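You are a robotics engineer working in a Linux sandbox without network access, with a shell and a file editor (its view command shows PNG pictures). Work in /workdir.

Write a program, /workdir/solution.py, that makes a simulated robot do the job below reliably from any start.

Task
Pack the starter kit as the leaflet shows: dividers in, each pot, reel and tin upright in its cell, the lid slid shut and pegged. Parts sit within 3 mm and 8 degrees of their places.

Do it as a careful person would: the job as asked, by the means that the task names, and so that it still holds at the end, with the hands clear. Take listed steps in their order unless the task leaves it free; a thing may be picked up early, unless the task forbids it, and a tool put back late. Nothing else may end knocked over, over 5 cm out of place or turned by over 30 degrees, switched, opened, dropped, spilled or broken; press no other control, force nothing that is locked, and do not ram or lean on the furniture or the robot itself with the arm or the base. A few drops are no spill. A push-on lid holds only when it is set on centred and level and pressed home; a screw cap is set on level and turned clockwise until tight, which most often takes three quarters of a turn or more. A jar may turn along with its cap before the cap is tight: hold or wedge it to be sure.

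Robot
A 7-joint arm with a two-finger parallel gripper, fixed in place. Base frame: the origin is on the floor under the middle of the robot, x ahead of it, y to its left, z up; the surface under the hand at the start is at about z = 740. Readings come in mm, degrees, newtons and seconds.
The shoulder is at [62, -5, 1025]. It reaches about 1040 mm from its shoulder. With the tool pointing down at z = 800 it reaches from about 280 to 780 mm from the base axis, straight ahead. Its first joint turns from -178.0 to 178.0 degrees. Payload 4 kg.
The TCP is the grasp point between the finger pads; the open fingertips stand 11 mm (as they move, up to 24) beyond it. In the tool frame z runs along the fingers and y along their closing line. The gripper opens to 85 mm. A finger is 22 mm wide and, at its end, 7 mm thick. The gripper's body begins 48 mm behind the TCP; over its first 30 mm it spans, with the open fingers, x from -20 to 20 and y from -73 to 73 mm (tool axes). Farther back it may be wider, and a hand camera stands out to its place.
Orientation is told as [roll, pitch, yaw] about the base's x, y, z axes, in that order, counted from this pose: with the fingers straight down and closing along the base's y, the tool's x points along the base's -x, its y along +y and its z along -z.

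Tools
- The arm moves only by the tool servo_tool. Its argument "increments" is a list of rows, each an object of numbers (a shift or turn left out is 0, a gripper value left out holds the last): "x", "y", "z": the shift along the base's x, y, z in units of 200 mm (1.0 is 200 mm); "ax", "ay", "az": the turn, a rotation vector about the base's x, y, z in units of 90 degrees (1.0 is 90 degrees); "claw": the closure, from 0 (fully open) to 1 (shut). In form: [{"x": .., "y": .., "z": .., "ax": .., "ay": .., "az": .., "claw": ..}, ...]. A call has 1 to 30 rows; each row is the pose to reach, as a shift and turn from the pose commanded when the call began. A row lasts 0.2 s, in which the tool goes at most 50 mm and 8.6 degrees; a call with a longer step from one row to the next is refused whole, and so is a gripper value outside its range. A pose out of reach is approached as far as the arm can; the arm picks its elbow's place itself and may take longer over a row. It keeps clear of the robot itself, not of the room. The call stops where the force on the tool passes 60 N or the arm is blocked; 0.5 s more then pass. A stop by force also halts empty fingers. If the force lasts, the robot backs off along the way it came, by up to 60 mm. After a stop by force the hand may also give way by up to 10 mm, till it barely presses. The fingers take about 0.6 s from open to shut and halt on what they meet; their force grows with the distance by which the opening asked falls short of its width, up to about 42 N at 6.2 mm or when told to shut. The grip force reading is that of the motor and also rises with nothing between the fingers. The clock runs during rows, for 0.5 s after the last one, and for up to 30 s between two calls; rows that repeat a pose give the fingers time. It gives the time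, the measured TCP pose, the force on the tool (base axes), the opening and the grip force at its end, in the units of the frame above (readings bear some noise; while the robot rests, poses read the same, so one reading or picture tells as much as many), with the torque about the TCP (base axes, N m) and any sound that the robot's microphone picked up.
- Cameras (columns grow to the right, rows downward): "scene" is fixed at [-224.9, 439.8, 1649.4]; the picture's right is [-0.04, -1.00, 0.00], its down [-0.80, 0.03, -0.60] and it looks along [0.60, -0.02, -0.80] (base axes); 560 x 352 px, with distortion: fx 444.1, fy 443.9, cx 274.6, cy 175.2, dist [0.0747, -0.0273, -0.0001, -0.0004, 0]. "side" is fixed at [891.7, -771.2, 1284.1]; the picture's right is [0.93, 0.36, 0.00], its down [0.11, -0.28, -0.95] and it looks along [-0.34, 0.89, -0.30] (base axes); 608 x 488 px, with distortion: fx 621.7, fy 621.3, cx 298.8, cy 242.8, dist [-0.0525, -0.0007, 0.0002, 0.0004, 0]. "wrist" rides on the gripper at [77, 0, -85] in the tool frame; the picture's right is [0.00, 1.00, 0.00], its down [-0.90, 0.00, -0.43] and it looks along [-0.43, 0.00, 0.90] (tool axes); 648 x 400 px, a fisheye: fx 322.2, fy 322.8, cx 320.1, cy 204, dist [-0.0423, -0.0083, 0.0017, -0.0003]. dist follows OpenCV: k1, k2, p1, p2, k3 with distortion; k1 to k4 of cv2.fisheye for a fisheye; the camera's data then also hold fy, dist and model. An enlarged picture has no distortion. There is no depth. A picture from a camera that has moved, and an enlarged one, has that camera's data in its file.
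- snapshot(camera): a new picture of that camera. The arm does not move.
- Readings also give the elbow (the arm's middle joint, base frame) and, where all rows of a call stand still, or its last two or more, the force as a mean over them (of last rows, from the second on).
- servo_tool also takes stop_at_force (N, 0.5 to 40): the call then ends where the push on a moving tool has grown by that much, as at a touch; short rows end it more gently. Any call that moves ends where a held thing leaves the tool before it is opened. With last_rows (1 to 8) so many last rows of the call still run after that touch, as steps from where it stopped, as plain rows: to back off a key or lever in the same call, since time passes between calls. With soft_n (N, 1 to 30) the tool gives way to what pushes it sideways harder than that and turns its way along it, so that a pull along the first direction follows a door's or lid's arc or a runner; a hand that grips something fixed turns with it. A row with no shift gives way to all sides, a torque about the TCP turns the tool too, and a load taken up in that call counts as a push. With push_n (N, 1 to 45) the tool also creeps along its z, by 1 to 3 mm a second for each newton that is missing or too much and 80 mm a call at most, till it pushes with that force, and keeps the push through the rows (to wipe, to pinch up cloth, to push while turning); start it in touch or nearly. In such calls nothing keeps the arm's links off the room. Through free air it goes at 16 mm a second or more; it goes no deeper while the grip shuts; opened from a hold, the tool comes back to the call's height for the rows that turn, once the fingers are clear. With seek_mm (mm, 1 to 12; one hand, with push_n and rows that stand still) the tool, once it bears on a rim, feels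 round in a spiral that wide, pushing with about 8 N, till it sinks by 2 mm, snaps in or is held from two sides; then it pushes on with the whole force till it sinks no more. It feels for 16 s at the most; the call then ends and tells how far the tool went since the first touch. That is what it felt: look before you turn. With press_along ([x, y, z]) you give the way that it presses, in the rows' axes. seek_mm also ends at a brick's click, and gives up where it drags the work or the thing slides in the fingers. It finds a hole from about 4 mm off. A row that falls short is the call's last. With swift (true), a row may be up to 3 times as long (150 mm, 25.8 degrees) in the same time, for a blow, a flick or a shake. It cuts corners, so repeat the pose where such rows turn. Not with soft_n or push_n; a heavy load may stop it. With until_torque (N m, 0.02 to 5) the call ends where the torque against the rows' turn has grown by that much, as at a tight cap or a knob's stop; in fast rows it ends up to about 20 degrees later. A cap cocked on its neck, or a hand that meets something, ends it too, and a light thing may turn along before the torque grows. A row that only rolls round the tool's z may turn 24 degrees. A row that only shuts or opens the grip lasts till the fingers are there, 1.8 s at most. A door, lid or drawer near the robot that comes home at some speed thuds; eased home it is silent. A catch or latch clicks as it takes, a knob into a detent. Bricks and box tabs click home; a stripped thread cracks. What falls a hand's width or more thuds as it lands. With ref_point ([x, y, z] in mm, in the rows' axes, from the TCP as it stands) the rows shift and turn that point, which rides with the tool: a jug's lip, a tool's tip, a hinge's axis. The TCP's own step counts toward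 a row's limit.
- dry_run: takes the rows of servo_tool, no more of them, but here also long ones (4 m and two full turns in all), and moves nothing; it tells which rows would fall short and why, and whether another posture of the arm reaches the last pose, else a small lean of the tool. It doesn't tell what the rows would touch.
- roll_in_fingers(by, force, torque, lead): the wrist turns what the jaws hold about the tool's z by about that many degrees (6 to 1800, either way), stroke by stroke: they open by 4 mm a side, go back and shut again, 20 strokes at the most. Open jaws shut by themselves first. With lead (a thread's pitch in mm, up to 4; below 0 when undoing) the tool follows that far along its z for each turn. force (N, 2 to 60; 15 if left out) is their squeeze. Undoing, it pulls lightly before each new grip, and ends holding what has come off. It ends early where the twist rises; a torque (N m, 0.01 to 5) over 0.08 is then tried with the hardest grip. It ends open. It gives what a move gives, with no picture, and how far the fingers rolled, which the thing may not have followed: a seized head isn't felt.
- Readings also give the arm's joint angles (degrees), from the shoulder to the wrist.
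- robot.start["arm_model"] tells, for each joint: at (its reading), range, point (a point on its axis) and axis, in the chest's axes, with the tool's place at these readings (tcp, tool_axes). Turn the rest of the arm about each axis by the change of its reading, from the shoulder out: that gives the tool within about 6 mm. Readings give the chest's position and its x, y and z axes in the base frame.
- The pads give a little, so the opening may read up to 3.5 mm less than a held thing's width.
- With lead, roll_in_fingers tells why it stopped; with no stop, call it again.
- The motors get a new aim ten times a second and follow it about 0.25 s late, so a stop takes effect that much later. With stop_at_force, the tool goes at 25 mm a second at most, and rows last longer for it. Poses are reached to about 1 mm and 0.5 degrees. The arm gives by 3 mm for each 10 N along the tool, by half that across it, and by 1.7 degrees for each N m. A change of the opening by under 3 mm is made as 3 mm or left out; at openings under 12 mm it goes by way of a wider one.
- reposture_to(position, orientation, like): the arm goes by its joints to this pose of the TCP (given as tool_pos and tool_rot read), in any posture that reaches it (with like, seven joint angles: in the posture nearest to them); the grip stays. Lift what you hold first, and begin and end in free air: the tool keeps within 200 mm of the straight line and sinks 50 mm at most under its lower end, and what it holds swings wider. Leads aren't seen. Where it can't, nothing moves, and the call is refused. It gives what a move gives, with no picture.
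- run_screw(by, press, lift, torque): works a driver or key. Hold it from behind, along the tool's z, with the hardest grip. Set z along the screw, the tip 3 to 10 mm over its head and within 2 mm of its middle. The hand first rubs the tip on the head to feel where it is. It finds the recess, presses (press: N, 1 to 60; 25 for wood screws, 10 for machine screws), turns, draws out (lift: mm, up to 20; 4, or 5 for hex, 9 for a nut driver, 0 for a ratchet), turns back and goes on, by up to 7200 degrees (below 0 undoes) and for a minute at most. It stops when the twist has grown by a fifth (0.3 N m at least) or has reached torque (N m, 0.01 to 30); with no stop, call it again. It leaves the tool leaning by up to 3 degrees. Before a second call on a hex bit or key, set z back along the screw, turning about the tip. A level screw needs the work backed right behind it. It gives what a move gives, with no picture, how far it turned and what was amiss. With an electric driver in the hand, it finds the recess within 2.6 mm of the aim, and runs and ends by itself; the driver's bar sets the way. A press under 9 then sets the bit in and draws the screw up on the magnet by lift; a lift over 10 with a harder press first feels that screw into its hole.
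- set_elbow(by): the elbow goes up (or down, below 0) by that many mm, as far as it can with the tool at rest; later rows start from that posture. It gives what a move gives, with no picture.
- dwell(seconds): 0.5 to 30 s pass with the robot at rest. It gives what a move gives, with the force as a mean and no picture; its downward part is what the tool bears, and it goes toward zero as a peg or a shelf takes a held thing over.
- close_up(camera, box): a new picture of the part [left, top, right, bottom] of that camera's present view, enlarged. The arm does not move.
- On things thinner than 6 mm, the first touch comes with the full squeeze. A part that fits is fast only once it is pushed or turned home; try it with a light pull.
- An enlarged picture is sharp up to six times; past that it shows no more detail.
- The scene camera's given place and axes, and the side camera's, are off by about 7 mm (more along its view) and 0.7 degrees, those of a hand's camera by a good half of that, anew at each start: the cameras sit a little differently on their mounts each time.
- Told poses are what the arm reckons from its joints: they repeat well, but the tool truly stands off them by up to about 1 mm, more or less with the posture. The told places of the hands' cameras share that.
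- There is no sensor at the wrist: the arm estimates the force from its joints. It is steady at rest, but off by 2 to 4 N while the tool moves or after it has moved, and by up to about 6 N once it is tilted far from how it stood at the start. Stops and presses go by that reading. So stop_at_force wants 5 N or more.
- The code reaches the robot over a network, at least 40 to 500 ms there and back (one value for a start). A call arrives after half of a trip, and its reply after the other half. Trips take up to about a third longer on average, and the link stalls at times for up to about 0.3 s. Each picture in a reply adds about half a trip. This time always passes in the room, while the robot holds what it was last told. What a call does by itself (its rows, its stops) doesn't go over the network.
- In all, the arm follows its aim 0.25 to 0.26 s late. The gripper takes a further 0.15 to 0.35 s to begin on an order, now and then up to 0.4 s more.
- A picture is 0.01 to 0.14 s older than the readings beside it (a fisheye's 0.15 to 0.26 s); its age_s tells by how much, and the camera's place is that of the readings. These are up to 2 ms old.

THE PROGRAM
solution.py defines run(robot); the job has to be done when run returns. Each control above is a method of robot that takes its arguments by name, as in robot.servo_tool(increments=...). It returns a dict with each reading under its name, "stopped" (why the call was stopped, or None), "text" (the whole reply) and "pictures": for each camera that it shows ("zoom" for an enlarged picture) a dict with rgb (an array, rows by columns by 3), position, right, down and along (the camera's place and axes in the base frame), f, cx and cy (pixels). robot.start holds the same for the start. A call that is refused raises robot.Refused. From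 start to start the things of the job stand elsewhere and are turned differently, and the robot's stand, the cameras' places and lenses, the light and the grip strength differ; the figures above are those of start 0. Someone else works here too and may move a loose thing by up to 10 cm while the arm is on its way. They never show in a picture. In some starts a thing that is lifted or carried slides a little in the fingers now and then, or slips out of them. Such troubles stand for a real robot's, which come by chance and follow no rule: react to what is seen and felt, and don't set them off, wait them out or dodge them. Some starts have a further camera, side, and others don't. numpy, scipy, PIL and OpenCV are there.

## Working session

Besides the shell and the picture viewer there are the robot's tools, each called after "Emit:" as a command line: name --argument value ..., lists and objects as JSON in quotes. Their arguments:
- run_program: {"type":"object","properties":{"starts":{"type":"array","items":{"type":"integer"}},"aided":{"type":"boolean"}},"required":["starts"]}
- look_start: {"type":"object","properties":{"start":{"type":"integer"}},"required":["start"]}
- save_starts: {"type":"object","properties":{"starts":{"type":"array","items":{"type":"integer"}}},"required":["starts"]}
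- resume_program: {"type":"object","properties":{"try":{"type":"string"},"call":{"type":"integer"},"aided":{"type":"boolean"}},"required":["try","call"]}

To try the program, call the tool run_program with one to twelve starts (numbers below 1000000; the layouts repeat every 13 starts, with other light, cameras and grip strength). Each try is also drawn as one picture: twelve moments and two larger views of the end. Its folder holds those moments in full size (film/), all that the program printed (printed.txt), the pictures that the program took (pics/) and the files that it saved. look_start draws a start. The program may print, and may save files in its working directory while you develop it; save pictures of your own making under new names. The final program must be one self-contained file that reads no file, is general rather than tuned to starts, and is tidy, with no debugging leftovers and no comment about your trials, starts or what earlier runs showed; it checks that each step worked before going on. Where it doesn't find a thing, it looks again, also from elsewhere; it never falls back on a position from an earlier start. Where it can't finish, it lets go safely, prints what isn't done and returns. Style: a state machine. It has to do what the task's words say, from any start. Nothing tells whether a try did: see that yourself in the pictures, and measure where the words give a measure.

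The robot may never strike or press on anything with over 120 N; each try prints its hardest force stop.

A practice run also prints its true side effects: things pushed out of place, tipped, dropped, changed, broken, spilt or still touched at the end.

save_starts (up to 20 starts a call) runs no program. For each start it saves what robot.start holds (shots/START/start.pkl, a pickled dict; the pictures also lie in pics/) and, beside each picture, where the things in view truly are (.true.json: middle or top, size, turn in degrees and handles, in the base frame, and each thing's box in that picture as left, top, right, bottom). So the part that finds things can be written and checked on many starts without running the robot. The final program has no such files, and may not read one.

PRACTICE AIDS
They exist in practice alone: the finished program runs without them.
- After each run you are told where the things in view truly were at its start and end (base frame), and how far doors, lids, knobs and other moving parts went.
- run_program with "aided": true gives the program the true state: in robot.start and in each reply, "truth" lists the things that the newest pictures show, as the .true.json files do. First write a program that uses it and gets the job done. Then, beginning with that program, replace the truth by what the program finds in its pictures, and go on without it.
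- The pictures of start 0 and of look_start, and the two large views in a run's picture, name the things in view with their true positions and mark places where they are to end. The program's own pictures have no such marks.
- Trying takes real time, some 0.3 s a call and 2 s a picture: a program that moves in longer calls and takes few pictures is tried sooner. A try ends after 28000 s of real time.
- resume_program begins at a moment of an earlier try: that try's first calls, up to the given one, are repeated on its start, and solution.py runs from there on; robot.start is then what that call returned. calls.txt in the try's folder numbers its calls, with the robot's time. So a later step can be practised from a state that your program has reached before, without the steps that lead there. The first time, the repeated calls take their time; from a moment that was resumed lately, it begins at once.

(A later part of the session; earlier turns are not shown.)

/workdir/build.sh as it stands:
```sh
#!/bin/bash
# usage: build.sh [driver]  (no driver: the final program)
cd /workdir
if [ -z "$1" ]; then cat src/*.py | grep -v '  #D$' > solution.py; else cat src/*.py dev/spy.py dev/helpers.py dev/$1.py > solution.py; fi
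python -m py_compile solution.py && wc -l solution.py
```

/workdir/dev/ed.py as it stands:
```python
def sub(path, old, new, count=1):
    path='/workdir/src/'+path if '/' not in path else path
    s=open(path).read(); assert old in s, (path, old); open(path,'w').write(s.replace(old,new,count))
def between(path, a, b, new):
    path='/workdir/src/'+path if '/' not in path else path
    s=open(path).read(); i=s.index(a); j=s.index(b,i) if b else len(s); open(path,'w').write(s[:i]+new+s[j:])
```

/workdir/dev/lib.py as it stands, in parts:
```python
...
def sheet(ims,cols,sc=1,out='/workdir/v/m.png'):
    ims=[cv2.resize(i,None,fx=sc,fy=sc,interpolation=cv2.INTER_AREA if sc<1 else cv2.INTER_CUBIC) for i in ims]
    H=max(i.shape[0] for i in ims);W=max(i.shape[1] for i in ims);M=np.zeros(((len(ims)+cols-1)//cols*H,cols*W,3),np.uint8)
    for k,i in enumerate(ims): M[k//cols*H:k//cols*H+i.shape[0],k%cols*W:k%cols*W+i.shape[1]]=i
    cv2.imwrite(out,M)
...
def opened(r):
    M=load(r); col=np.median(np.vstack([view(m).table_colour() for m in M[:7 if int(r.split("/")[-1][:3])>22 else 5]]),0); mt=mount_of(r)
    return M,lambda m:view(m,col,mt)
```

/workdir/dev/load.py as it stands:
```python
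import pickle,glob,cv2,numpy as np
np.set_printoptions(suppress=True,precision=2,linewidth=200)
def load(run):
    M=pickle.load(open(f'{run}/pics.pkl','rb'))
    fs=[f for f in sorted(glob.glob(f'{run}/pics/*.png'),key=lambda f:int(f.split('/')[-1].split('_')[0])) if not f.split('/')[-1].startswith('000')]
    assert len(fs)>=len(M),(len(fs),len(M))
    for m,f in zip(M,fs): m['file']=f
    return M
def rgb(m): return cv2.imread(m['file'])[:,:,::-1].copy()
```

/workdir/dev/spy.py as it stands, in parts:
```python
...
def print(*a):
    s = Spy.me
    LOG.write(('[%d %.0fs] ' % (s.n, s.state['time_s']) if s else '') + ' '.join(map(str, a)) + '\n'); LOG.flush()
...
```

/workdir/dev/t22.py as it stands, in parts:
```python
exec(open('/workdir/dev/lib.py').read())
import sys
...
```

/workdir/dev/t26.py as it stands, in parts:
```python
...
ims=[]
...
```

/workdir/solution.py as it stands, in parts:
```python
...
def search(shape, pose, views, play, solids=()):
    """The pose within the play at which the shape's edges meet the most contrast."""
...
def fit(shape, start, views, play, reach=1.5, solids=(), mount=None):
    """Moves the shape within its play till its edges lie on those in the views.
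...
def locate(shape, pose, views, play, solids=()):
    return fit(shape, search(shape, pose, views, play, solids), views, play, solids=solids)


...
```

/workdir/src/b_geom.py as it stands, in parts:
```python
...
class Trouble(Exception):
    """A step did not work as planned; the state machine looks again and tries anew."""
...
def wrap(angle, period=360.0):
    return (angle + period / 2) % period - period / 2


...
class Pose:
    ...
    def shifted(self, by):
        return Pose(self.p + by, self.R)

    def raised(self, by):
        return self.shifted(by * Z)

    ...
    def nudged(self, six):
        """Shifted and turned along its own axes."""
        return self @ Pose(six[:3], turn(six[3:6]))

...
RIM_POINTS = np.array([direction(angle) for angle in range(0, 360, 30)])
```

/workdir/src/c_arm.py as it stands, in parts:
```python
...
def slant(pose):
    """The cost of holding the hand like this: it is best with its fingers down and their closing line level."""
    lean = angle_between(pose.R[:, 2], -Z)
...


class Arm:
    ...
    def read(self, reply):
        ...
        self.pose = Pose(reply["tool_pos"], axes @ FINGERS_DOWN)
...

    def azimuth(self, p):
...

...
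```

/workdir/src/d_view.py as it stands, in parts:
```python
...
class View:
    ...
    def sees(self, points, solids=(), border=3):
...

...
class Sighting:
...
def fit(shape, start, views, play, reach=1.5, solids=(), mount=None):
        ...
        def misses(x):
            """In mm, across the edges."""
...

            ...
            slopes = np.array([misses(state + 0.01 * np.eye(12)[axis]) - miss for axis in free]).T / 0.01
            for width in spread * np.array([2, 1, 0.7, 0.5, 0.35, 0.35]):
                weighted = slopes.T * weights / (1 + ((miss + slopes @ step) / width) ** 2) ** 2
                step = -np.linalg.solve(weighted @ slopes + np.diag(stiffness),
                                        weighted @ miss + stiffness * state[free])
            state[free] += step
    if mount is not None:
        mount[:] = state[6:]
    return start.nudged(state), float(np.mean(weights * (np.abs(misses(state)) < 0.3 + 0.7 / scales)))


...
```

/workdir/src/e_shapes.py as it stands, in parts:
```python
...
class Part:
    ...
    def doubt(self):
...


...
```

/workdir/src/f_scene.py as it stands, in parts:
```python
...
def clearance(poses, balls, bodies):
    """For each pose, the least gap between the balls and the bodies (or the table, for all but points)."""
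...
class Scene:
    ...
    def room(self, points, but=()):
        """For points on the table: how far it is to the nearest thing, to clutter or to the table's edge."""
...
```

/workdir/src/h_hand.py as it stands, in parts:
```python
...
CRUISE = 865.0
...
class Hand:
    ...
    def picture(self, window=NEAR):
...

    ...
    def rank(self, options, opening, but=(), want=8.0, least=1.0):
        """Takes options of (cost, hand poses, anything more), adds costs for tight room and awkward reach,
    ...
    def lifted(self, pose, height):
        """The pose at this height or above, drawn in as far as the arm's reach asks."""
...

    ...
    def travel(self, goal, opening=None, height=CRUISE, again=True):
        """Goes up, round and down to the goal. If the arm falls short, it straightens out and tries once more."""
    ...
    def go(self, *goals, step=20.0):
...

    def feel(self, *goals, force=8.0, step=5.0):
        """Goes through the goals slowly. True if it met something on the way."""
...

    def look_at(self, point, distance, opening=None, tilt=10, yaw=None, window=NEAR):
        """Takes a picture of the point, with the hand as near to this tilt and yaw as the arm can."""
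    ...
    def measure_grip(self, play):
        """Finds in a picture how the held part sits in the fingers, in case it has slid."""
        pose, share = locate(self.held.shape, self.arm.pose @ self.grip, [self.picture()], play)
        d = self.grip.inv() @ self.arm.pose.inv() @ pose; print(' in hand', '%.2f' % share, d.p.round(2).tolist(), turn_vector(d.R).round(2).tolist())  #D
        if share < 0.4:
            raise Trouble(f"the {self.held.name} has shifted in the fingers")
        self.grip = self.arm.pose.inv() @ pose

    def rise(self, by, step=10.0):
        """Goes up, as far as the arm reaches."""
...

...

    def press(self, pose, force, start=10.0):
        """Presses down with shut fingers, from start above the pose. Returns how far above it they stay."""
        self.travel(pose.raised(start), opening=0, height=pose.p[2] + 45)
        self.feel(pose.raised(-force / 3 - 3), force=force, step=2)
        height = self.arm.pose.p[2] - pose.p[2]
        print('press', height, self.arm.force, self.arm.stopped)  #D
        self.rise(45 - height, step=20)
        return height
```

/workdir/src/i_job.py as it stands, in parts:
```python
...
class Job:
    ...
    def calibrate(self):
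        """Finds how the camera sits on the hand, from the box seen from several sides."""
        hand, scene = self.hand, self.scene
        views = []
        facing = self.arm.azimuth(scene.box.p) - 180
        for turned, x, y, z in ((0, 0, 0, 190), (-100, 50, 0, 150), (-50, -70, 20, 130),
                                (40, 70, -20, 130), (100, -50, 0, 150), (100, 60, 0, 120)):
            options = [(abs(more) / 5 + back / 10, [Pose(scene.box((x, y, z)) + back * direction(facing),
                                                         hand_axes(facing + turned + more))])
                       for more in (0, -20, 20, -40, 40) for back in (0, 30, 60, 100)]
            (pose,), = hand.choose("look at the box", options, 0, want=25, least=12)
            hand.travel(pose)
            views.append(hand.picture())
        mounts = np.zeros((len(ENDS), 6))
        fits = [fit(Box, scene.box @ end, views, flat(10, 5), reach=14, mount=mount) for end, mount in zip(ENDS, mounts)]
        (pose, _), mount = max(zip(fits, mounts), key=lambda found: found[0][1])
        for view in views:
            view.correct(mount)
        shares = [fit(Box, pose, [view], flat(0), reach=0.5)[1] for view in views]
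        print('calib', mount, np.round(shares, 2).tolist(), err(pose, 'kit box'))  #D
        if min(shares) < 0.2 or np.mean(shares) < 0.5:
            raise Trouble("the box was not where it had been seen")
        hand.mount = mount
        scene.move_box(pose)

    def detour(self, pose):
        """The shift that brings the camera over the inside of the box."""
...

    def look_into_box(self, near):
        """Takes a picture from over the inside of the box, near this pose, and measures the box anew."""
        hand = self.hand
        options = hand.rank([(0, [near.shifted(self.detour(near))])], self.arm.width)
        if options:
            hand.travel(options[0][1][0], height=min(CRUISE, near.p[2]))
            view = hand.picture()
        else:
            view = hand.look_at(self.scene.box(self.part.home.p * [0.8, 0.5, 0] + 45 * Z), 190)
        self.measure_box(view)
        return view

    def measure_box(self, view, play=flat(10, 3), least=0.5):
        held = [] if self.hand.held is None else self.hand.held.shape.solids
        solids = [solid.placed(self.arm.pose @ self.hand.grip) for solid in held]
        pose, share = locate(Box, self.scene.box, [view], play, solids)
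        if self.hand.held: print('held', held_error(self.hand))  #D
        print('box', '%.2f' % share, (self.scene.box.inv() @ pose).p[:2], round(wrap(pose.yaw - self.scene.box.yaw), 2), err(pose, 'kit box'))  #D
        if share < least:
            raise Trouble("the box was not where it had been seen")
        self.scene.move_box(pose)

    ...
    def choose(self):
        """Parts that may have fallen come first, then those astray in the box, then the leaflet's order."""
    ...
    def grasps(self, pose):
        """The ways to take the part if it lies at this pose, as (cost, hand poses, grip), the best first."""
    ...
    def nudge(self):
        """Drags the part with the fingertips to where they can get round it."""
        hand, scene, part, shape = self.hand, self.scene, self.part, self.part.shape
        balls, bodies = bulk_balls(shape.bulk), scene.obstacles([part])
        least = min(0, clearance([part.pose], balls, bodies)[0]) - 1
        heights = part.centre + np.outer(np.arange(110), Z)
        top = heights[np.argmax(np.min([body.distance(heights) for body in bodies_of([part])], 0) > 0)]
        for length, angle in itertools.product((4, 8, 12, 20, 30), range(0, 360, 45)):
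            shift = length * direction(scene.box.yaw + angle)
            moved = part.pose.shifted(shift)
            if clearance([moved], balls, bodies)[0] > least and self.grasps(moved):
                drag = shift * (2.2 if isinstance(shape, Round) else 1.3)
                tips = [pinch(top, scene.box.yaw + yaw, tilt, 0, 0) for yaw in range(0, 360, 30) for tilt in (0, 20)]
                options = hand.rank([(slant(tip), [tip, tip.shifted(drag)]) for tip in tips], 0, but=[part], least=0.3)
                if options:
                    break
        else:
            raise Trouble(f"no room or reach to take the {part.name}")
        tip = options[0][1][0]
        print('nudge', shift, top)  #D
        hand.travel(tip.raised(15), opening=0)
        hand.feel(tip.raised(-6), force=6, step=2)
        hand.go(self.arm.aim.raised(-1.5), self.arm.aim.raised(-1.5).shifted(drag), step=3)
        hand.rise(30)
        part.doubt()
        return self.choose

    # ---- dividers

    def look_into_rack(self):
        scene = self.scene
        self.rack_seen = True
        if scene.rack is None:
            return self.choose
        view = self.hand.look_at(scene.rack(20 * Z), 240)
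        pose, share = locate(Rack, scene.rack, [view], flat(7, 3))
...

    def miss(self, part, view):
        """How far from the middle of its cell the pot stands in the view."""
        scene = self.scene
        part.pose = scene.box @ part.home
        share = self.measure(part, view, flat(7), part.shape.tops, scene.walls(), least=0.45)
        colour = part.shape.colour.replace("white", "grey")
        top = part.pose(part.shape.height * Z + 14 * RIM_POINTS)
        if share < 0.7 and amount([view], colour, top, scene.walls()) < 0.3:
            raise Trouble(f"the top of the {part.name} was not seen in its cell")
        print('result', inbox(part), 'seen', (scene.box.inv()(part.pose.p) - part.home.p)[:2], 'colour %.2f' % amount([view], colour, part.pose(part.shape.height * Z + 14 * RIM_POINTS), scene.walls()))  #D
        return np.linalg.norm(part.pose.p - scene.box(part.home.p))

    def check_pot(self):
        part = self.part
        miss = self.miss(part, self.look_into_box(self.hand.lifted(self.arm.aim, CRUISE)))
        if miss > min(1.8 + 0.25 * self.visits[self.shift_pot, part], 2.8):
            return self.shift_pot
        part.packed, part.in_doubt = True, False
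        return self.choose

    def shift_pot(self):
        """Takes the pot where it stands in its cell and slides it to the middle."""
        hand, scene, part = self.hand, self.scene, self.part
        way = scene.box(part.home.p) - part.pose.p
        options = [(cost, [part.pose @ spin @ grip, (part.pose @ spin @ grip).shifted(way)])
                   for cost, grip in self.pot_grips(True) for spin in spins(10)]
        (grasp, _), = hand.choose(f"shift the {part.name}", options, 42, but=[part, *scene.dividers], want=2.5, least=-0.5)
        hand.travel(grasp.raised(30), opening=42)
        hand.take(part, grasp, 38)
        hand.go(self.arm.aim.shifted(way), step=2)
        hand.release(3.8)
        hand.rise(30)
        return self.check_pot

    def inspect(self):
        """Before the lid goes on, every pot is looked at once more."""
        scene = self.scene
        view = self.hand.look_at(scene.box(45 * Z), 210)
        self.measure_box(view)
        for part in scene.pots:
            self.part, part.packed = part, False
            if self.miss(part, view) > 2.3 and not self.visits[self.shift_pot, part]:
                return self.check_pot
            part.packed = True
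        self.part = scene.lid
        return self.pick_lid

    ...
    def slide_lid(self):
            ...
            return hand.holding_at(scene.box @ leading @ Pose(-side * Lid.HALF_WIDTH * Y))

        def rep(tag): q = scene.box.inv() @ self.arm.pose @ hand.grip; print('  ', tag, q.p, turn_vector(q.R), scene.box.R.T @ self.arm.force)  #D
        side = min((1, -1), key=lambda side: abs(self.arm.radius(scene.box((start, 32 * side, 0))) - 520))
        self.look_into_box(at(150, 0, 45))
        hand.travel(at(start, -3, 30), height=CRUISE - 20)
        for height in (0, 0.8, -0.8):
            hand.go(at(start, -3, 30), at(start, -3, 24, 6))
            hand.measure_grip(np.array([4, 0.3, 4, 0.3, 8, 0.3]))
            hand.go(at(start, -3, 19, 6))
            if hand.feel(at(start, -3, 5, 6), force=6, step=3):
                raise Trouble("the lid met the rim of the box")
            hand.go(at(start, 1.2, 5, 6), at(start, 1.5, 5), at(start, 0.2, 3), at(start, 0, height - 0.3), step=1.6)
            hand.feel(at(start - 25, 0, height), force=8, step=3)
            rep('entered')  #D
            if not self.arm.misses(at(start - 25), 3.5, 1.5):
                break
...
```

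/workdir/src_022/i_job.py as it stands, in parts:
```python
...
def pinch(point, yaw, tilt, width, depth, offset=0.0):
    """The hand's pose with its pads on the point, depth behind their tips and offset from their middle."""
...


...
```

```bash
cd /workdir && ls runs/028_start77 | head -20; grep -H "Trouble\|Traceback\|reach \|short \[\|examined\|^\S* \S* lift\|aside\|result" runs/028_*/log.txt | cut -c9-200; grep -A14 "== slide_lid" runs/028_start7[78]/log.txt | cut -c9-200
```

```text
calls.txt
ck.pkl
film
film.png
log.txt
pics
pics.pkl
printed.txt
solution.py
_start77/log.txt:[51 118s] result long divider at [ 0.1 -0.1] yaw 1 tilt 0 z [748.0, 776.0]
_start77/log.txt:[70 162s] result short divider at [ 0.1 -0.5] yaw 0 tilt 0 z [748.0, 776.0]
_start77/log.txt:[90 209s] result short divider at [ 0.1 -0.1] yaw 0 tilt 0 z [748.0, 776.0]
_start77/log.txt:[109 253s] result short divider at [0.1 0.5] yaw 1 tilt 0 z [748.0, 776.0]
_start77/log.txt:[123 283s] result purple pot at [-0.8 -0.3] yaw 44 tilt 0 z [748.0, 788.0] seen [-1.1 -1.2] colour 0.92
_start77/log.txt:[137 314s] result green pot at [-0.8 -0.5] yaw 58 tilt 0 z [748.0, 788.0] seen [-0.9 -0.4] colour 0.92
_start77/log.txt:[150 341s] result yellow pot at [ 0.5 -1. ] yaw -39 tilt 0 z [748.0, 788.0] seen [ 0.1 -0.9] colour 0.88
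_start77/log.txt:[163 368s] result red pot at [-0.2 -0.7] yaw -20 tilt 0 z [748.0, 788.0] seen [-0.3 -0.3] colour 0.84
_start77/log.txt:[178 400s] result clasp tin at [-0.5 -0.3] yaw -19 tilt 0 z [748.0, 786.0] seen [-0.1  0. ] colour 0.92
_start77/log.txt:[191 427s] result blue reel at [0.3 0.1] yaw -83 tilt 0 z [748.0, 788.0] seen [-0.1  0.5] colour 0.92
_start77/log.txt:[204 453s] result white reel at [ 0.2 -0.2] yaw -51 tilt 0 z [748.0, 788.0] seen [-0.3 -0. ] colour 0.92
_start77/log.txt:[218 484s] result pink pot at [-0.5  0.3] yaw 26 tilt 0 z [748.0, 788.0] seen [-0.3  0.3] colour 0.92
_start77/log.txt:[221 492s] lift 9.5 lean 50 14 38 [14.2  0.  29.7] [-0.8, 0.0, -0.6]
_start77/log.txt:[227 506s] == put_aside lid
_start77/log.txt:[227 506s] aside [420.7 546.6 740. ] [0.0, 0.0, 1.0] lean 50
_start77/log.txt:[235 536s] result purple pot at [-0.9 -1.7] yaw 44 tilt 0 z [748.0, 788.0] seen [-0.7 -1. ] colour 0.71
_start77/log.txt:[235 536s] result green pot at [-0.8 -0.6] yaw 58 tilt 0 z [748.0, 788.0] seen [-0.5 -0.7] colour 0.85
_start77/log.txt:[235 536s] result yellow pot at [ 0.6 -1. ] yaw -39 tilt 0 z [748.0, 788.0] seen [ 0.4 -1.1] colour 0.87
_start77/log.txt:[235 536s] result red pot at [0.7 0.2] yaw -20 tilt 0 z [748.0, 788.0] seen [ 3.1 -1.5] colour 0.00
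_start77/log.txt:[237 539s] result red pot at [0.7 0.2] yaw -20 tilt 0 z [748.0, 788.0] seen [ 3.1 -1.5] colour 0.00
_start77/log.txt:[247 563s] result red pot at [-2.   1.9] yaw -21 tilt 0 z [748.0, 788.0] seen [-2.1  1.6] colour 0.38
_start77/log.txt:[247 563s] Trouble: no room or reach to shift the red pot.
_start77/log.txt:[266 605s] result red pot at [-2.   1.8] yaw -21 tilt 0 z [748.0, 788.0] seen [-3.1  1.7] colour 0.92
_start77/log.txt:[266 605s] Trouble: no room or reach to shift the red pot.
_start77/log.txt:[291 661s] examined [487.5 366.  760. ] merit 1.14 at [487.4 365.9 768. ] tilt 0 box | err [-0.6 -0.1  0. ] true tilt 0
_start77/log.txt:[293 670s] result red pot at [-2.   1.9] yaw -21 tilt 0 z [748.0, 788.0] seen [-2.2  1.4] colour 0.91
_start77/log.txt:[293 670s] Trouble: no room or reach to shift the red pot.
_start77/log.txt:[320 735s] examined [487.6 365.6 760. ] merit 1.05 at [487.3 365.9 768. ] tilt 0 box | err [-0.7 -0.1  0. ] true tilt 0
_start77/log.txt:[322 744s] result red pot at [-2.   1.9] yaw -21 tilt 0 z [748.0, 788.0] seen [-2.2  1.4] colour 0.92
_start77/log.txt:[324 747s] result purple pot at [-0.9 -1.7] yaw 44 tilt 0 z [748.0, 788.0] seen [-0.7 -1. ] colour 0.92
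_start77/log.txt:[324 747s] result green pot at [-0.8 -0.6] yaw 58 tilt 0 z [748.0, 788.0] seen [-0.7 -0.7] colour 0.92
_start77/log.txt:[324 747s] result yellow pot at [ 0.6 -1. ] yaw -39 tilt 0 z [748.0, 788.0] seen [ 0.4 -1.3] colour 0.51
_start77/log.txt:[324 747s] result red pot at [-2.   1.9] yaw -21 tilt 0 z [748.0, 788.0] seen [-2.6  1.6] colour 0.77
_start77/log.txt:[324 747s] Trouble: the clasp tin was not where it had been seen.
_start77/log.txt:[344 793s] result clasp tin at [-0.5 -0.4] yaw -19 tilt 0 z [748.0, 786.0] seen [-0.5  0.1] colour 0.92
_start77/log.txt:[346 797s] result purple pot at [-0.9 -1.7] yaw 44 tilt 0 z [748.0, 788.0] seen [-0.7 -1.2] colour 0.88
_start77/log.txt:[346 797s] result green pot at [-0.8 -0.6] yaw 58 tilt 0 z [748.0, 788.0] seen [-0.7 -0.6] colour 0.55
_start77/log.txt:[346 797s] result yellow pot at [ 0.6 -1. ] yaw -39 tilt 0 z [748.0, 788.0] seen [ 0.3 -1.3] colour 0.62
_start77/log.txt:[346 797s] result red pot at [-2.   1.9] yaw -21 tilt 0 z [748.0, 788.0] seen [-2.6  1.6] colour 0.85
_start77/log.txt:[346 797s] result clasp tin at [-0.5 -0.3] yaw -19 tilt 0 z [748.0, 786.0] seen [-0.3  0. ] colour 0.92
_start77/log.txt:[346 797s] result blue reel at [0.2 0. ] yaw -83 tilt 0 z [748.0, 788.0] seen [-0.7  0.4] colour 0.92
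_start77/log.txt:[346 797s] result white reel at [ 0.2 -0.2] yaw -51 tilt 0 z [748.0, 788.0] seen [-0.6 -0.2] colour 0.91
_start77/log.txt:[346 797s] result pink pot at [ 0.8 -1.3] yaw 26 tilt 0 z [748.0, 788.0] seen [-0.2 -1.4] colour 0.90
_start77/log.txt:[369 848s] result lid at [ 0.3 -0.3] yaw 0 tilt 0 z [792.0, 816.0] seen [ 1.1 -0.2 52. ]
_start77/log.txt:[371 852s] lift 6.5 lean 55 16.0 32.0 [-16.1   0.    8.2] [0.8, 0.0, 0.6]
_start77/log.txt:[379 871s] == put_aside peg
_start77/log.txt:[379 871s] aside [429.7 543.  748. ] [-1.0, 0.0, 0.0] lean 35
_start77/log.txt:[387 895s] lift 2.4 lean 40 16.0 32.0 [18.8  0.  33.5] [-0.8, 0.0, -0.6]
_start78/log.txt:[37 91s] == put_aside purple pot
_start78/log.txt:[37 91s] aside [245.3 549.7 740. ] [0.0, 0.0, 1.0] lean 10
_start78/log.txt:[47 119s] == put_aside red pot
_start78/log.txt:[47 119s] aside [129.9 601.1 740. ] [0.0, 0.0, 1.0] lean 0
_start78/log.txt:[81 199s] result long divider at [0.2 1. ] yaw 0 tilt 0 z [748.0, 776.0]
_start78/log.txt:[100 241s] result short divider at [ 1.  -0.1] yaw 0 tilt 0 z [748.0, 776.0]
_start78/log.txt:[119 282s] result short divider at [-0.2 -0.4] yaw 0 tilt 0 z [748.0, 776.0]
_start78/log.txt:[138 324s] result short divider at [ 0.  -0.6] yaw 0 tilt 0 z [748.0, 776.0]
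_start78/log.txt:[152 351s] result purple pot at [0.6 0.8] yaw 45 tilt 0 z [748.0, 788.0] seen [0.8 0.4] colour 0.92
_start78/log.txt:[166 380s] result green pot at [-1.   1.4] yaw -87 tilt 0 z [748.0, 788.0] seen [-0.7  1.8] colour 0.78
_start78/log.txt:[174 394s] result green pot at [ 0.  -0.4] yaw -87 tilt 0 z [748.0, 788.0] seen [-0.1 -0.7] colour 0.91
_start78/log.txt:[187 420s] result yellow pot at [0.7 0.4] yaw -54 tilt 0 z [748.0, 788.0] seen [0.4 0. ] colour 0.91
_start78/log.txt:[201 449s] result red pot at [ 0.1 -0.8] yaw 55 tilt 0 z [748.0, 788.0] seen [ 0.4 -0.6] colour 0.92
_start78/log.txt:[215 477s] result clasp tin at [ 0.  -0.7] yaw 20 tilt 0 z [748.0, 786.0] seen [ 0.4 -0.3] colour 0.92
_start78/log.txt:[217 482s] Trouble: the blue reel was not where it had been seen.
_start78/log.txt:[247 545s] result blue reel at [ 0.7 -0.1] yaw -65 tilt 0 z [748.0, 788.0] seen [0.8 0.3] colour 0.92
_start78/log.txt:[260 568s] result white reel at [0.4 0.2] yaw -90 tilt 0 z [748.0, 788.0] seen [0.1 0.7] colour 0.92
_start78/log.txt:[273 592s] result pink pot at [1.1 0.9] yaw 9 tilt 0 z [748.0, 788.0] seen [1.  0.6] colour 0.92
_start78/log.txt:[275 597s] lift 3.5 lean 10 50 74 [-0.  -2.6 28.2] [0.0, 0.2, -1.0]
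_start78/log.txt:[280 607s] == put_aside lid
_start78/log.txt:[280 607s] aside [702.1 129.2 740. ] [0.0, 0.0, 1.0] lean 10
_start78/log.txt:[286 624s] result purple pot at [0.6 0.8] yaw 45 tilt 0 z [748.0, 788.0] seen [1.3 0.5] colour 0.92
_start78/log.txt:[286 624s] result green pot at [ 0.  -0.4] yaw -87 tilt 0 z [748.0, 788.0] seen [ 0.1 -0.6] colour 0.80
_start78/log.txt:[286 624s] result yellow pot at [0.7 0.3] yaw -54 tilt 0 z [748.0, 788.0] seen [ 0.5 -0.1] colour 0.88
_start78/log.txt:[286 624s] result red pot at [ 0.1 -0.8] yaw 55 tilt 0 z [748.0, 788.0] seen [ 0.2 -0.8] colour 0.92
_start78/log.txt:[286 624s] result clasp tin at [ 0.  -0.8] yaw 20 tilt 0 z [748.0, 786.0] seen [ 0.1 -0.5] colour 0.92
_start78/log.txt:[286 624s] result blue reel at [ 0.7 -0.1] yaw -65 tilt 0 z [748.0, 788.0] seen [1.  0.4] colour 0.92
_start78/log.txt:[286 624s] result white reel at [0.5 0.1] yaw -90 tilt 0 z [748.0, 788.0] seen [0.2 0.6] colour 0.92
_start78/log.txt:[286 624s] result pink pot at [1.1 0.8] yaw 9 tilt 0 z [748.0, 788.0] seen [0.9 0.7] colour 0.92
_start78/log.txt:[309 672s] result lid at [-0.3  0.1] yaw 0 tilt 0 z [792.0, 816.0] seen [ 1.2  0.2 52. ]
_start78/log.txt:[312 677s] lift 7.8 lean 55 16.0 32.0 [-16.1   0.    8.2] [0.8, 0.0, 0.6]
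_start78/log.txt:[320 695s] == put_aside peg
_start78/log.txt:[320 695s] aside [279.2 420.4 748. ] [-1.0, 0.0, 0.0] lean 35
_start78/log.txt:[327 715s] lift 2.5 lean 40 16.0 32.0 [18.8  0.  33.5] [-0.8, 0.0, -0.6]
_start77/log.txt:[352 810s] == slide_lid lid
_start77/log.txt-[355 818s] held lid tool [-0.1 -0.1  3.8] tilt 0
_start77/log.txt-[355 818s] box 0.97 [-0.   0.1] -0.05 err [ 0.1 -0.3  0. ] -0.3
_start77/log.txt-[358 822s]  in hand 0.90 [-0.36, -0.0, -3.58] [-0.14, 0.27, -0.08]
_start77/log.txt-[362 832s]    entered [198.    0.5  52.8] [0.2 0.2 0.1] [-0.4 -0.2  0.5]
_start77/log.txt-[364 835s] held lid tool [-0.6  0.2  0.9] tilt 0
_start77/log.txt-[364 835s] box 0.99 [ 0.  -0.1] -0.11 err [ 0.1 -0.4  0. ] -0.4
_start77/log.txt-[365 842s]    shut [ 1.4  0.  52.8] [ 0.2 -0.1 -0. ] [0.8 0.6 0. ]
_start77/log.txt-[367 845s] == check_lid lid
_start77/log.txt-[369 848s] box 0.98 [-0.3 -0.2] 0.06 err [-0.3 -0.4  0. ] -0.4
_start77/log.txt-[369 848s] measure lid 0.82 [-0.3 -0.2  0. ] err [-1.5  0.7  0. ] -0.4
_start77/log.txt-[369 848s] result lid at [ 0.3 -0.3] yaw 0 tilt 0 z [792.0, 816.0] seen [ 1.1 -0.2 52. ]
_start77/log.txt-[369 848s] == choose lid
_start77/log.txt-[369 848s] == lift peg
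_start77/log.txt-[371 852s] measure peg 0.89 [0.6 2.8 0. ] err [-0.2 -0.3  0. ] 39.0

_start78/log.txt:[291 635s] == slide_lid lid
_start78/log.txt-[294 642s] held lid tool [-0.4 -0.1  0.4] tilt 0
_start78/log.txt-[294 642s] box 0.98 [-0.3  0.1] -0.0 err [ 0.  -0.3  0. ] 0.3
_start78/log.txt-[297 646s]  in hand 0.79 [1.73, -0.36, 0.49] [-0.41, -0.05, 0.22]
_start78/log.txt-[301 655s]    entered [197.2   0.1  52. ] [-0.1  0.1 -0. ] [-0.2  0.1 -1.3]
_start78/log.txt-[303 658s] held lid tool [1.  0.1 0.5] tilt 1
_start78/log.txt-[303 658s] box 0.93 [ 0.1 -0.2] -0.1 err [ 0.  -0.5  0. ] 0.2
_start78/log.txt-[304 665s]    shut [ 2.6  0.1 52.9] [-0.1 -0.   0.1] [4.5 2.6 0.2]
_start78/log.txt-[306 669s] == check_lid lid
_start78/log.txt-[309 672s] box 0.99 [0.1 0.4] -0.01 err [ 0.2 -0.2  0. ] 0.2
_start78/log.txt-[309 672s] measure lid 0.88 [-1.4  0.2  0. ] err [-0.6  0.3  0. ] 0.2
_start78/log.txt-[309 672s] result lid at [-0.3  0.1] yaw 0 tilt 0 z [792.0, 816.0] seen [ 1.2  0.2 52. ]
_start78/log.txt-[309 672s] == choose lid
_start78/log.txt-[309 672s] == lift peg
_start78/log.txt-[312 677s] measure peg 1.00 [-0.1 -0.2  0. ] err [-0.3 -0.6  0. ] -69.0
```

```bash
cd /workdir && cat > dev/t29.py <<'E'
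exec(open('/workdir/dev/lib.py').read())
import sys
r=sys.argv[1]; M,vw=opened(r); ims=[]
for n in map(int,sys.argv[2:]):
    m=[m for m in M if m['n']==n][0]; im=vw(m).raw[:,:,::-1].copy(); cv2.putText(im,str(n),(5,25),0,.8,(255,255,0),2); ims.append(im)
sheet(ims,2 if len(ims)<=4 else 3,1 if len(ims)<=2 else .8 if len(ims)<=4 else .6)
E
python dev/t29.py runs/028_start77 235 237 266 324; sed -n '/\[235 536s\] measure red/,/\[247 563s\] Trouble/p' runs/028_start77/log.txt | cut -c1-180
```

```text
[235 536s] measure red pot 1.00 [ 3.1 -1.5  0. ] err [ 0.8 -3.2  0. ] 19.7
[235 536s] result red pot at [0.7 0.2] yaw -20 tilt 0 z [748.0, 788.0] seen [ 3.1 -1.5] colour 0.00
[235 536s] == check_pot red pot
[237 539s] box 1.00 [0.1 0.1] -0.02 err [ 0.1 -0.4  0. ] -0.3
[237 539s] measure red pot 1.00 [ 3.1 -1.5  0. ] err [ 1.  -3.2  0. ] 19.7
[237 539s] result red pot at [0.7 0.2] yaw -20 tilt 0 z [748.0, 788.0] seen [ 3.1 -1.5] colour 0.00
[237 539s] == shift_pot red pot
[242 556s] take red pot 37.2 [-0.4  0.1  0.4]
[245 561s] == check_pot red pot
[247 563s] box 0.99 [-0.5  0.1] 0.01 err [-0.2  0.   0. ] -0.3
[247 563s] measure red pot 0.98 [-2.1  1.6  0. ] err [-0.4 -0.1  0. ] 20.7
[247 563s] result red pot at [-2.   1.9] yaw -21 tilt 0 z [748.0, 788.0] seen [-2.1  1.6] colour 0.38
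[247 563s] == shift_pot red pot
[247 563s] Trouble: no room or reach to shift the red pot.
```

View /workdir/v/m.png

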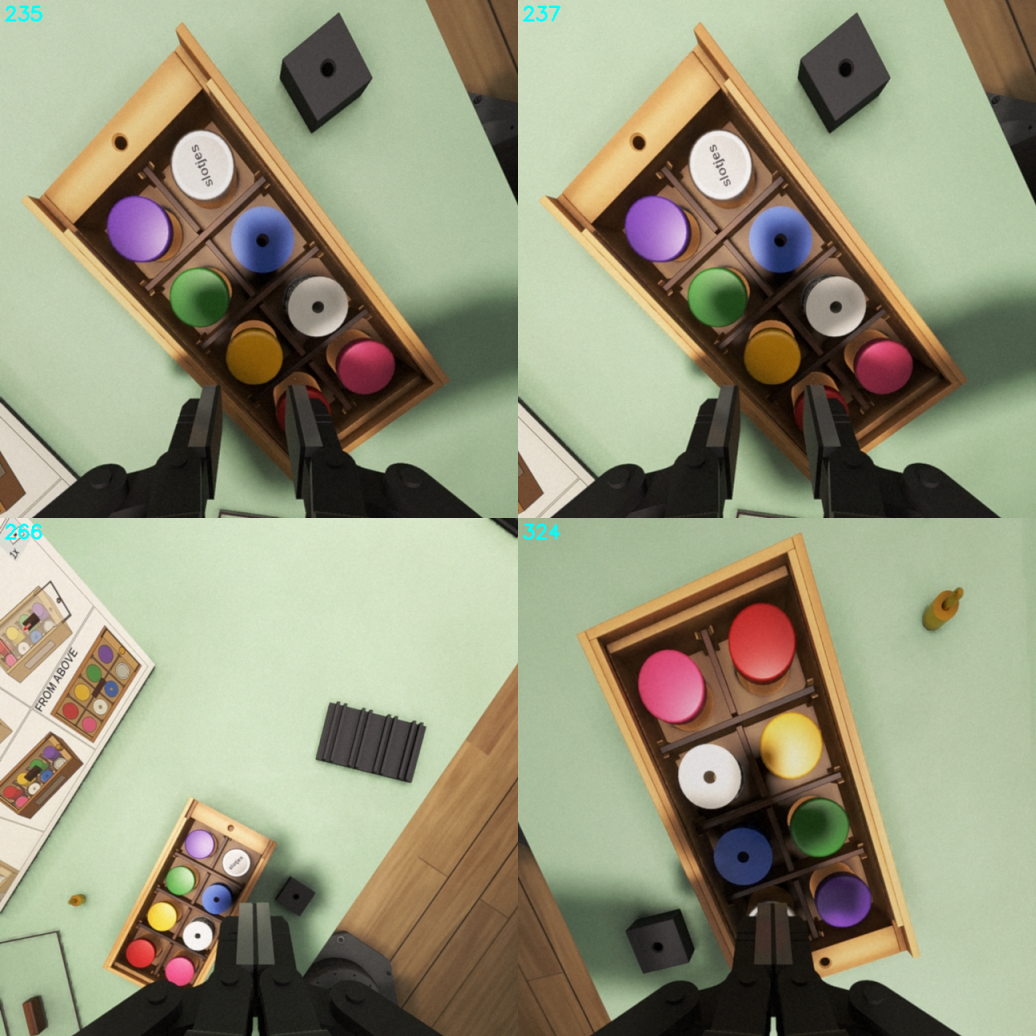

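```bash
cd /workdir && cat > /tmp/e7.py <<'E'
exec(open('/workdir/dev/ed.py').read())
sub('d_view.py','''    return start.nudged(state), float(np.mean(weights * (np.abs(misses(state)) < 0.3 + 0.7 / scales)))''',
'''    found = weights * (np.abs(misses(state)) < 0.3 + 0.7 / scales)
    return start.nudged(state), float(found.sum() / max(len(found), 24))''')
between('i_job.py','    def look_into_box(self, near):','    def measure_box','''    def look_into_box(self, near=None):
        """Takes a picture from over the part's place in the box, or near this pose, and measures the box anew."""
        hand = self.hand
        options = near and hand.rank([(0, [near.shifted(self.detour(near))])], self.arm.width)
        if options:
            hand.travel(options[0][1][0], height=min(CRUISE, near.p[2]))
            view = hand.picture()
        else:
            view = hand.look_at(self.scene.box(self.part.home.p * [0.8, 0.5, 0] + 45 * Z), 170)
        self.measure_box(view)
        return view

''')
between('i_job.py','    def miss(self, part, view):','        share = self.measure','''    def miss(self, view):
        """How far from the middle of its cell the pot stands. If the view hides its top, another is taken."""
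        scene, part = self.scene, self.part
        if view.sees((scene.box @ part.home)(40 * Z + 22 * RIM_POINTS)).mean() < 0.8:
            view = self.look_into_box()
        part.pose = scene.box @ part.home
''')
sub('i_job.py','''        part = self.part
        miss = self.miss(part, self.look_into_box(self.hand.lifted(self.arm.aim, CRUISE)))
''','''        part, aim = self.part, self.arm.aim
        over_it = np.linalg.norm(aim.p - part.centre) < 70
        miss = self.miss(self.look_into_box(self.hand.lifted(aim, CRUISE) if over_it else None))
''')
sub('i_job.py','''        """Takes the pot where it stands in its cell and slides it to the middle."""''','''        """Takes the pot where it stands in its cell and slides it to the middle; in a tight corner it is dragged."""''')
sub('i_job.py','''        (grasp, _), = hand.choose(f"shift the {part.name}", options, 42, but=[part, *scene.dividers], want=2.5, least=-0.5)
''','''        options = hand.rank(options, 42, but=[part, *scene.dividers], want=2.5, least=-0.5)
        if not options:
            if not hand.drag(part, part.pose(part.shape.height * Z), 1.2 * way):
                raise Trouble(f"no room or reach to shift the {part.name}")
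            return self.check_pot
        grasp, _ = options[0][1]
''')
sub('i_job.py','''        view = self.hand.look_at(scene.box(45 * Z), 210)
''','''        facing = self.arm.azimuth(scene.box.p) - 180
        view = self.hand.look_at(scene.box(45 * Z), 210, yaw=facing + wrap(scene.box.yaw + 90 - facing, 180))
''')
sub('i_job.py','if self.miss(part, view) > 2.3','if self.miss(view) > 2.3')
between('i_job.py','''            if clearance([moved], balls, bodies)[0] > least and self.grasps(moved):''','''    # ---- dividers''','''            if (clearance([moved], balls, bodies)[0] > least and self.grasps(moved)
                    and hand.drag(part, top, shift * (2.2 if isinstance(shape, Round) else 1.3))):
                part.doubt()
                return self.choose
        raise Trouble(f"no room or reach to take the {part.name}")

''')
sub('h_hand.py','''    def press(self, pose''','''    def drag(self, part, top, shift):
        """Sets the shut fingertips on this point of the part and draws it along. False if there is no room."""
        tips = [pinch(top, self.scene.box.yaw + yaw, tilt, 0, 0) for yaw in range(0, 360, 30) for tilt in (0, 20)]
        options = self.rank([(slant(tip), [tip, tip.shifted(shift)]) for tip in tips], 0, but=[part], least=0.3)
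        if options:
            tip, _ = options[0][1]
            print('drag', shift, top)  #D
            self.travel(tip.raised(15), opening=0)
            self.feel(tip.raised(-6), force=6, step=2)
            print(' touch', self.arm.pose.p - tip.p, self.arm.force)  #D
            self.go(self.arm.aim.raised(-0.5), self.arm.aim.raised(-0.5).shifted(shift), step=2)
            print(' dragged', self.arm.pose.p - tip.p, self.arm.force)  #D
            self.rise(30)
        return bool(options)

    def press(self, pose''')
E
python /tmp/e7.py; grep -n "def wrap" -A3 src/b_geom.py; grep -n "__len__\|__bool__" src/b_geom.py
cat > dev/res.py <<'E'
exec(open('/workdir/dev/drive.py').read())
FROM=open('/workdir/dev/from.txt').read().strip()
E
echo 028_start77 > dev/from.txt; ./build.sh res; grep -n "^24[4-8]" runs/028_start77/calls.txt | cut -c1-100; sed -n '244,248p' runs/028_start77/calls.txt | cut -c1-100
```

```text
21:def wrap(angle, period=360.0):
22-    return (angle + period / 2) % period - period / 2
23-
24-
2461 solution.py
244:244 559.0 s servo_tool
245:245 560.6 s servo_tool
246:246 562.6 s servo_tool
247:247 563.0 s close_up
248:248 566.2 s servo_tool
244 559.0 s servo_tool
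245 560.6 s servo_tool
246 562.6 s servo_tool
247 563.0 s close_up
248 566.2 s servo_tool
```

Emit:
resume_program --try "028_start77" --call 245 --aided true

```text
start 77: the program ran to its end; ended at 728 s after 70 calls; force stops 0; side effects: none; picture: runs/029_start77/film.png
truly, at the start (base frame, mm): kit box middle [538.0, 285.0, 771.0], turned -40.0 degrees; long divider middle [729.0, 52.0, 759.0], turned -25.0 degrees; short divider middle [683.0, -46.0, 759.0], turned -25.0 degrees; short divider middle [698.0, -13.0, 759.0], turned -25.0 degrees; short divider middle [714.0, 20.0, 759.0], turned -25.0 degrees; red bead pot middle [314.0, 398.0, 760.0], turned 126.0 degrees; yellow bead pot middle [470.0, 586.0, 760.0], turned -48.0 degrees; green bead pot middle [315.0, 503.0, 760.0], turned 169.0 degrees; purple bead pot middle [414.0, 540.0, 760.0], turned -106.0 degrees; pink bead pot middle [480.0, 665.0, 760.0], turned 71.0 degrees; white thread reel middle [549.0, 512.0, 760.0], turned -75.0 degrees; blue thread reel middle [374.0, 451.0, 760.0], turned -78.0 degrees; clasp tin middle [307.0, 301.0, 759.0], turned 126.0 degrees; sliding lid middle [954.0, 156.0, 752.0], turned 149.0 degrees; locking peg middle [571.0, 451.0, 756.0], turned 141.0 degrees; peg block middle [516.0, 148.0, 751.0], turned -45.0 degrees
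truly, at the end (base frame, mm): kit box middle [539.0, 287.0, 771.0], turned -39.0 degrees; long divider middle [534.0, 291.0, 762.0], turned -40.0 degrees; short divider middle [575.0, 256.0, 762.0], turned 51.0 degrees; short divider middle [534.0, 290.0, 762.0], turned 51.0 degrees; short divider middle [492.0, 324.0, 762.0], turned 51.0 degrees; red bead pot middle [488.0, 363.0, 768.0], turned 120.0 degrees; yellow bead pot middle [530.0, 327.0, 768.0], turned -78.0 degrees; green bead pot middle [571.0, 294.0, 768.0], turned 19.0 degrees; purple bead pot middle [612.0, 260.0, 768.0], turned -175.0 degrees; pink bead pot middle [454.0, 320.0, 768.0], turned 167.0 degrees; white thread reel middle [496.0, 287.0, 768.0], turned -90.0 degrees; blue thread reel middle [538.0, 253.0, 768.0], turned -122.0 degrees; clasp tin middle [579.0, 219.0, 767.0], turned -58.0 degrees; sliding lid middle [541.0, 285.0, 804.0], turned -39.0 degrees; locking peg middle [624.0, 217.0, 796.0], turned 120.0 degrees; peg block middle [516.0, 148.0, 751.0], turned -45.0 degrees
packed 14 troubles 0
```

```bash
cd /workdir && ls -d runs/029*; cut -c1-170 runs/029*/log.txt | grep -v "box \|== choose" | head -40
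```

```text
runs/029_start77
[0 561s] resume check_pot 560.6
[1 562s] == check_pot red pot
[3 564s] measure red pot 0.98 [-2.1  1.6  0. ] err [-0.3  0.1  0. ] 20.7
[3 564s] result red pot at [-2.   1.9] yaw -21 tilt 0 z [748.0, 788.0] seen [-2.1  1.6] colour 0.55
[3 564s] == shift_pot red pot
[3 564s] drag [ 0.7 -3.1  0. ] [487.7 366.1 788. ]
[5 573s]   stop: stopped in row 11: the force on the tool changed by as much as was asked; the commanded pose now lies on the r
[5 573s]  touch [0.4 0.  0.3] [-0.6  1.5  2. ]
[6 574s]  dragged [ 0.4 -3.   0.2] [-1.4  2.2  3. ]
[7 576s] == check_pot red pot
[9 579s] measure red pot 1.00 [-0.5 -0.6  0. ] err [-0.2  0.1  0. ] 20.7
[9 579s] result red pot at [-0.1 -0.5] yaw -21 tilt 0 z [748.0, 788.0] seen [-0.5 -0.6] colour 0.86
[9 579s] == inspect lid
[11 583s] measure purple pot 1.00 [-0.7 -1.2  0. ] err [0.5 0.2 0. ] -44.2
[11 583s] result purple pot at [-0.9 -1.7] yaw 44 tilt 0 z [748.0, 788.0] seen [-0.7 -1.2] colour 0.80
[11 583s] measure green pot 1.00 [-0.7 -0.6  0. ] err [ 0.  -0.3  0. ] -58.2
[11 583s] result green pot at [-0.8 -0.6] yaw 58 tilt 0 z [748.0, 788.0] seen [-0.7 -0.6] colour 0.42
[11 583s] measure yellow pot 1.00 [ 0.4 -1.3  0. ] err [-0.4 -0.3  0. ] 38.8
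[11 583s] result yellow pot at [ 0.6 -0.9] yaw -39 tilt 0 z [748.0, 788.0] seen [ 0.4 -1.3] colour 0.34
[11 583s] measure red pot 1.00 [-0.9 -0.6  0. ] err [-0.8  0.3  0. ] 20.8
[11 583s] result red pot at [-0.1 -0.4] yaw -21 tilt 0 z [748.0, 788.0] seen [-0.9 -0.6] colour 0.88
[11 583s] measure clasp tin 1.00 [-0.2  0.   0. ] err [ 0.4 -0.   0. ] 18.8
[11 583s] result clasp tin at [-0.5 -0.4] yaw -19 tilt 0 z [748.0, 786.0] seen [-0.2  0. ] colour 0.92
[11 583s] measure blue reel 0.94 [-0.5  0.6  0. ] err [-0.2  0.8  0. ] 82.8
[11 583s] result blue reel at [0.2 0. ] yaw -83 tilt 0 z [748.0, 788.0] seen [-0.5  0.6] colour 0.91
[11 583s] measure white reel 0.96 [-0.6 -0.   0. ] err [-0.5  0.5  0. ] 50.8
[11 583s] result white reel at [ 0.2 -0.2] yaw -51 tilt 0 z [748.0, 788.0] seen [-0.6 -0. ] colour 0.83
[11 583s] measure pink pot 1.00 [-0.3 -1.4  0. ] err [-1.   0.4  0. ] -26.2
[11 583s] result pink pot at [ 0.8 -1.2] yaw 26 tilt 0 z [748.0, 788.0] seen [-0.3 -1.4] colour 0.92
[11 583s] == pick_lid lid
[14 590s] measure lid 0.75 [0.1 0.1 0. ] err [0.6 0.5 0. ] -0.1
[17 596s] take lid 14.0 [-0.1  0.1  0.2]
[17 596s] == slide_lid lid
[20 604s] held lid tool [-0.3  0.   6.8] tilt 0
[23 608s]  in hand 0.92 [-0.52, -0.16, -6.91] [-0.29, 0.2, 0.07]
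[27 618s]    entered [197.1   0.2  52.1] [ 0. -0.  0.] [ 0.1 -0.1 -0.8]
[29 621s] held lid tool [-0.6  0.2 -0.5] tilt 0
[30 628s]    shut [ 1.2 -0.1 52.2] [ 0.1 -0.2 -0. ] [ 2.1  0.1 -1. ]
[32 632s] == check_lid lid
[34 634s] measure lid 0.82 [-0.1 -0.2  0. ] err [-1.7  0.7  0. ] -0.4
```

```bash
cd /workdir && cat > /tmp/e8.py <<'E'
exec(open('/workdir/dev/ed.py').read())
sub('h_hand.py','''        pose, share = locate(self.held.shape, self.arm.pose @ self.grip, [self.picture()], play)
''','''        shape, views = self.held.shape, [self.picture()]
        pose, share = fit(shape, search(shape, self.arm.pose @ self.grip, views, play), views, np.maximum(play, 0.3))
''')
sub('i_job.py','np.array([4, 0.3, 4, 0.3, 8, 0.3])','np.array([6, 0, 9, 0, 9, 0])')
sub('i_job.py','1.2 * way','1.1 * way')
E
python /tmp/e8.py; ./build.sh; grep -n "Spy\|checkpoint\|#D" solution.py; grep -n "print(" solution.py
```

```text
2338 solution.py
887:def footprint(bulk, pose=Pose()):
1664:                print(f"Trouble: {trouble}.")
1690:            print(f"The hand could not be drawn back: {trouble}.")
1691:        print("Not done: " + ", ".join(part.name for part in self.scene.parts if not part.packed) + ".")
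1695:        print("The kit is packed, shut and pegged.")
1914:            foot = footprint(shape.bulk, rest.pose)
2172:        foot = footprint([Box.OUTSIDE])
```

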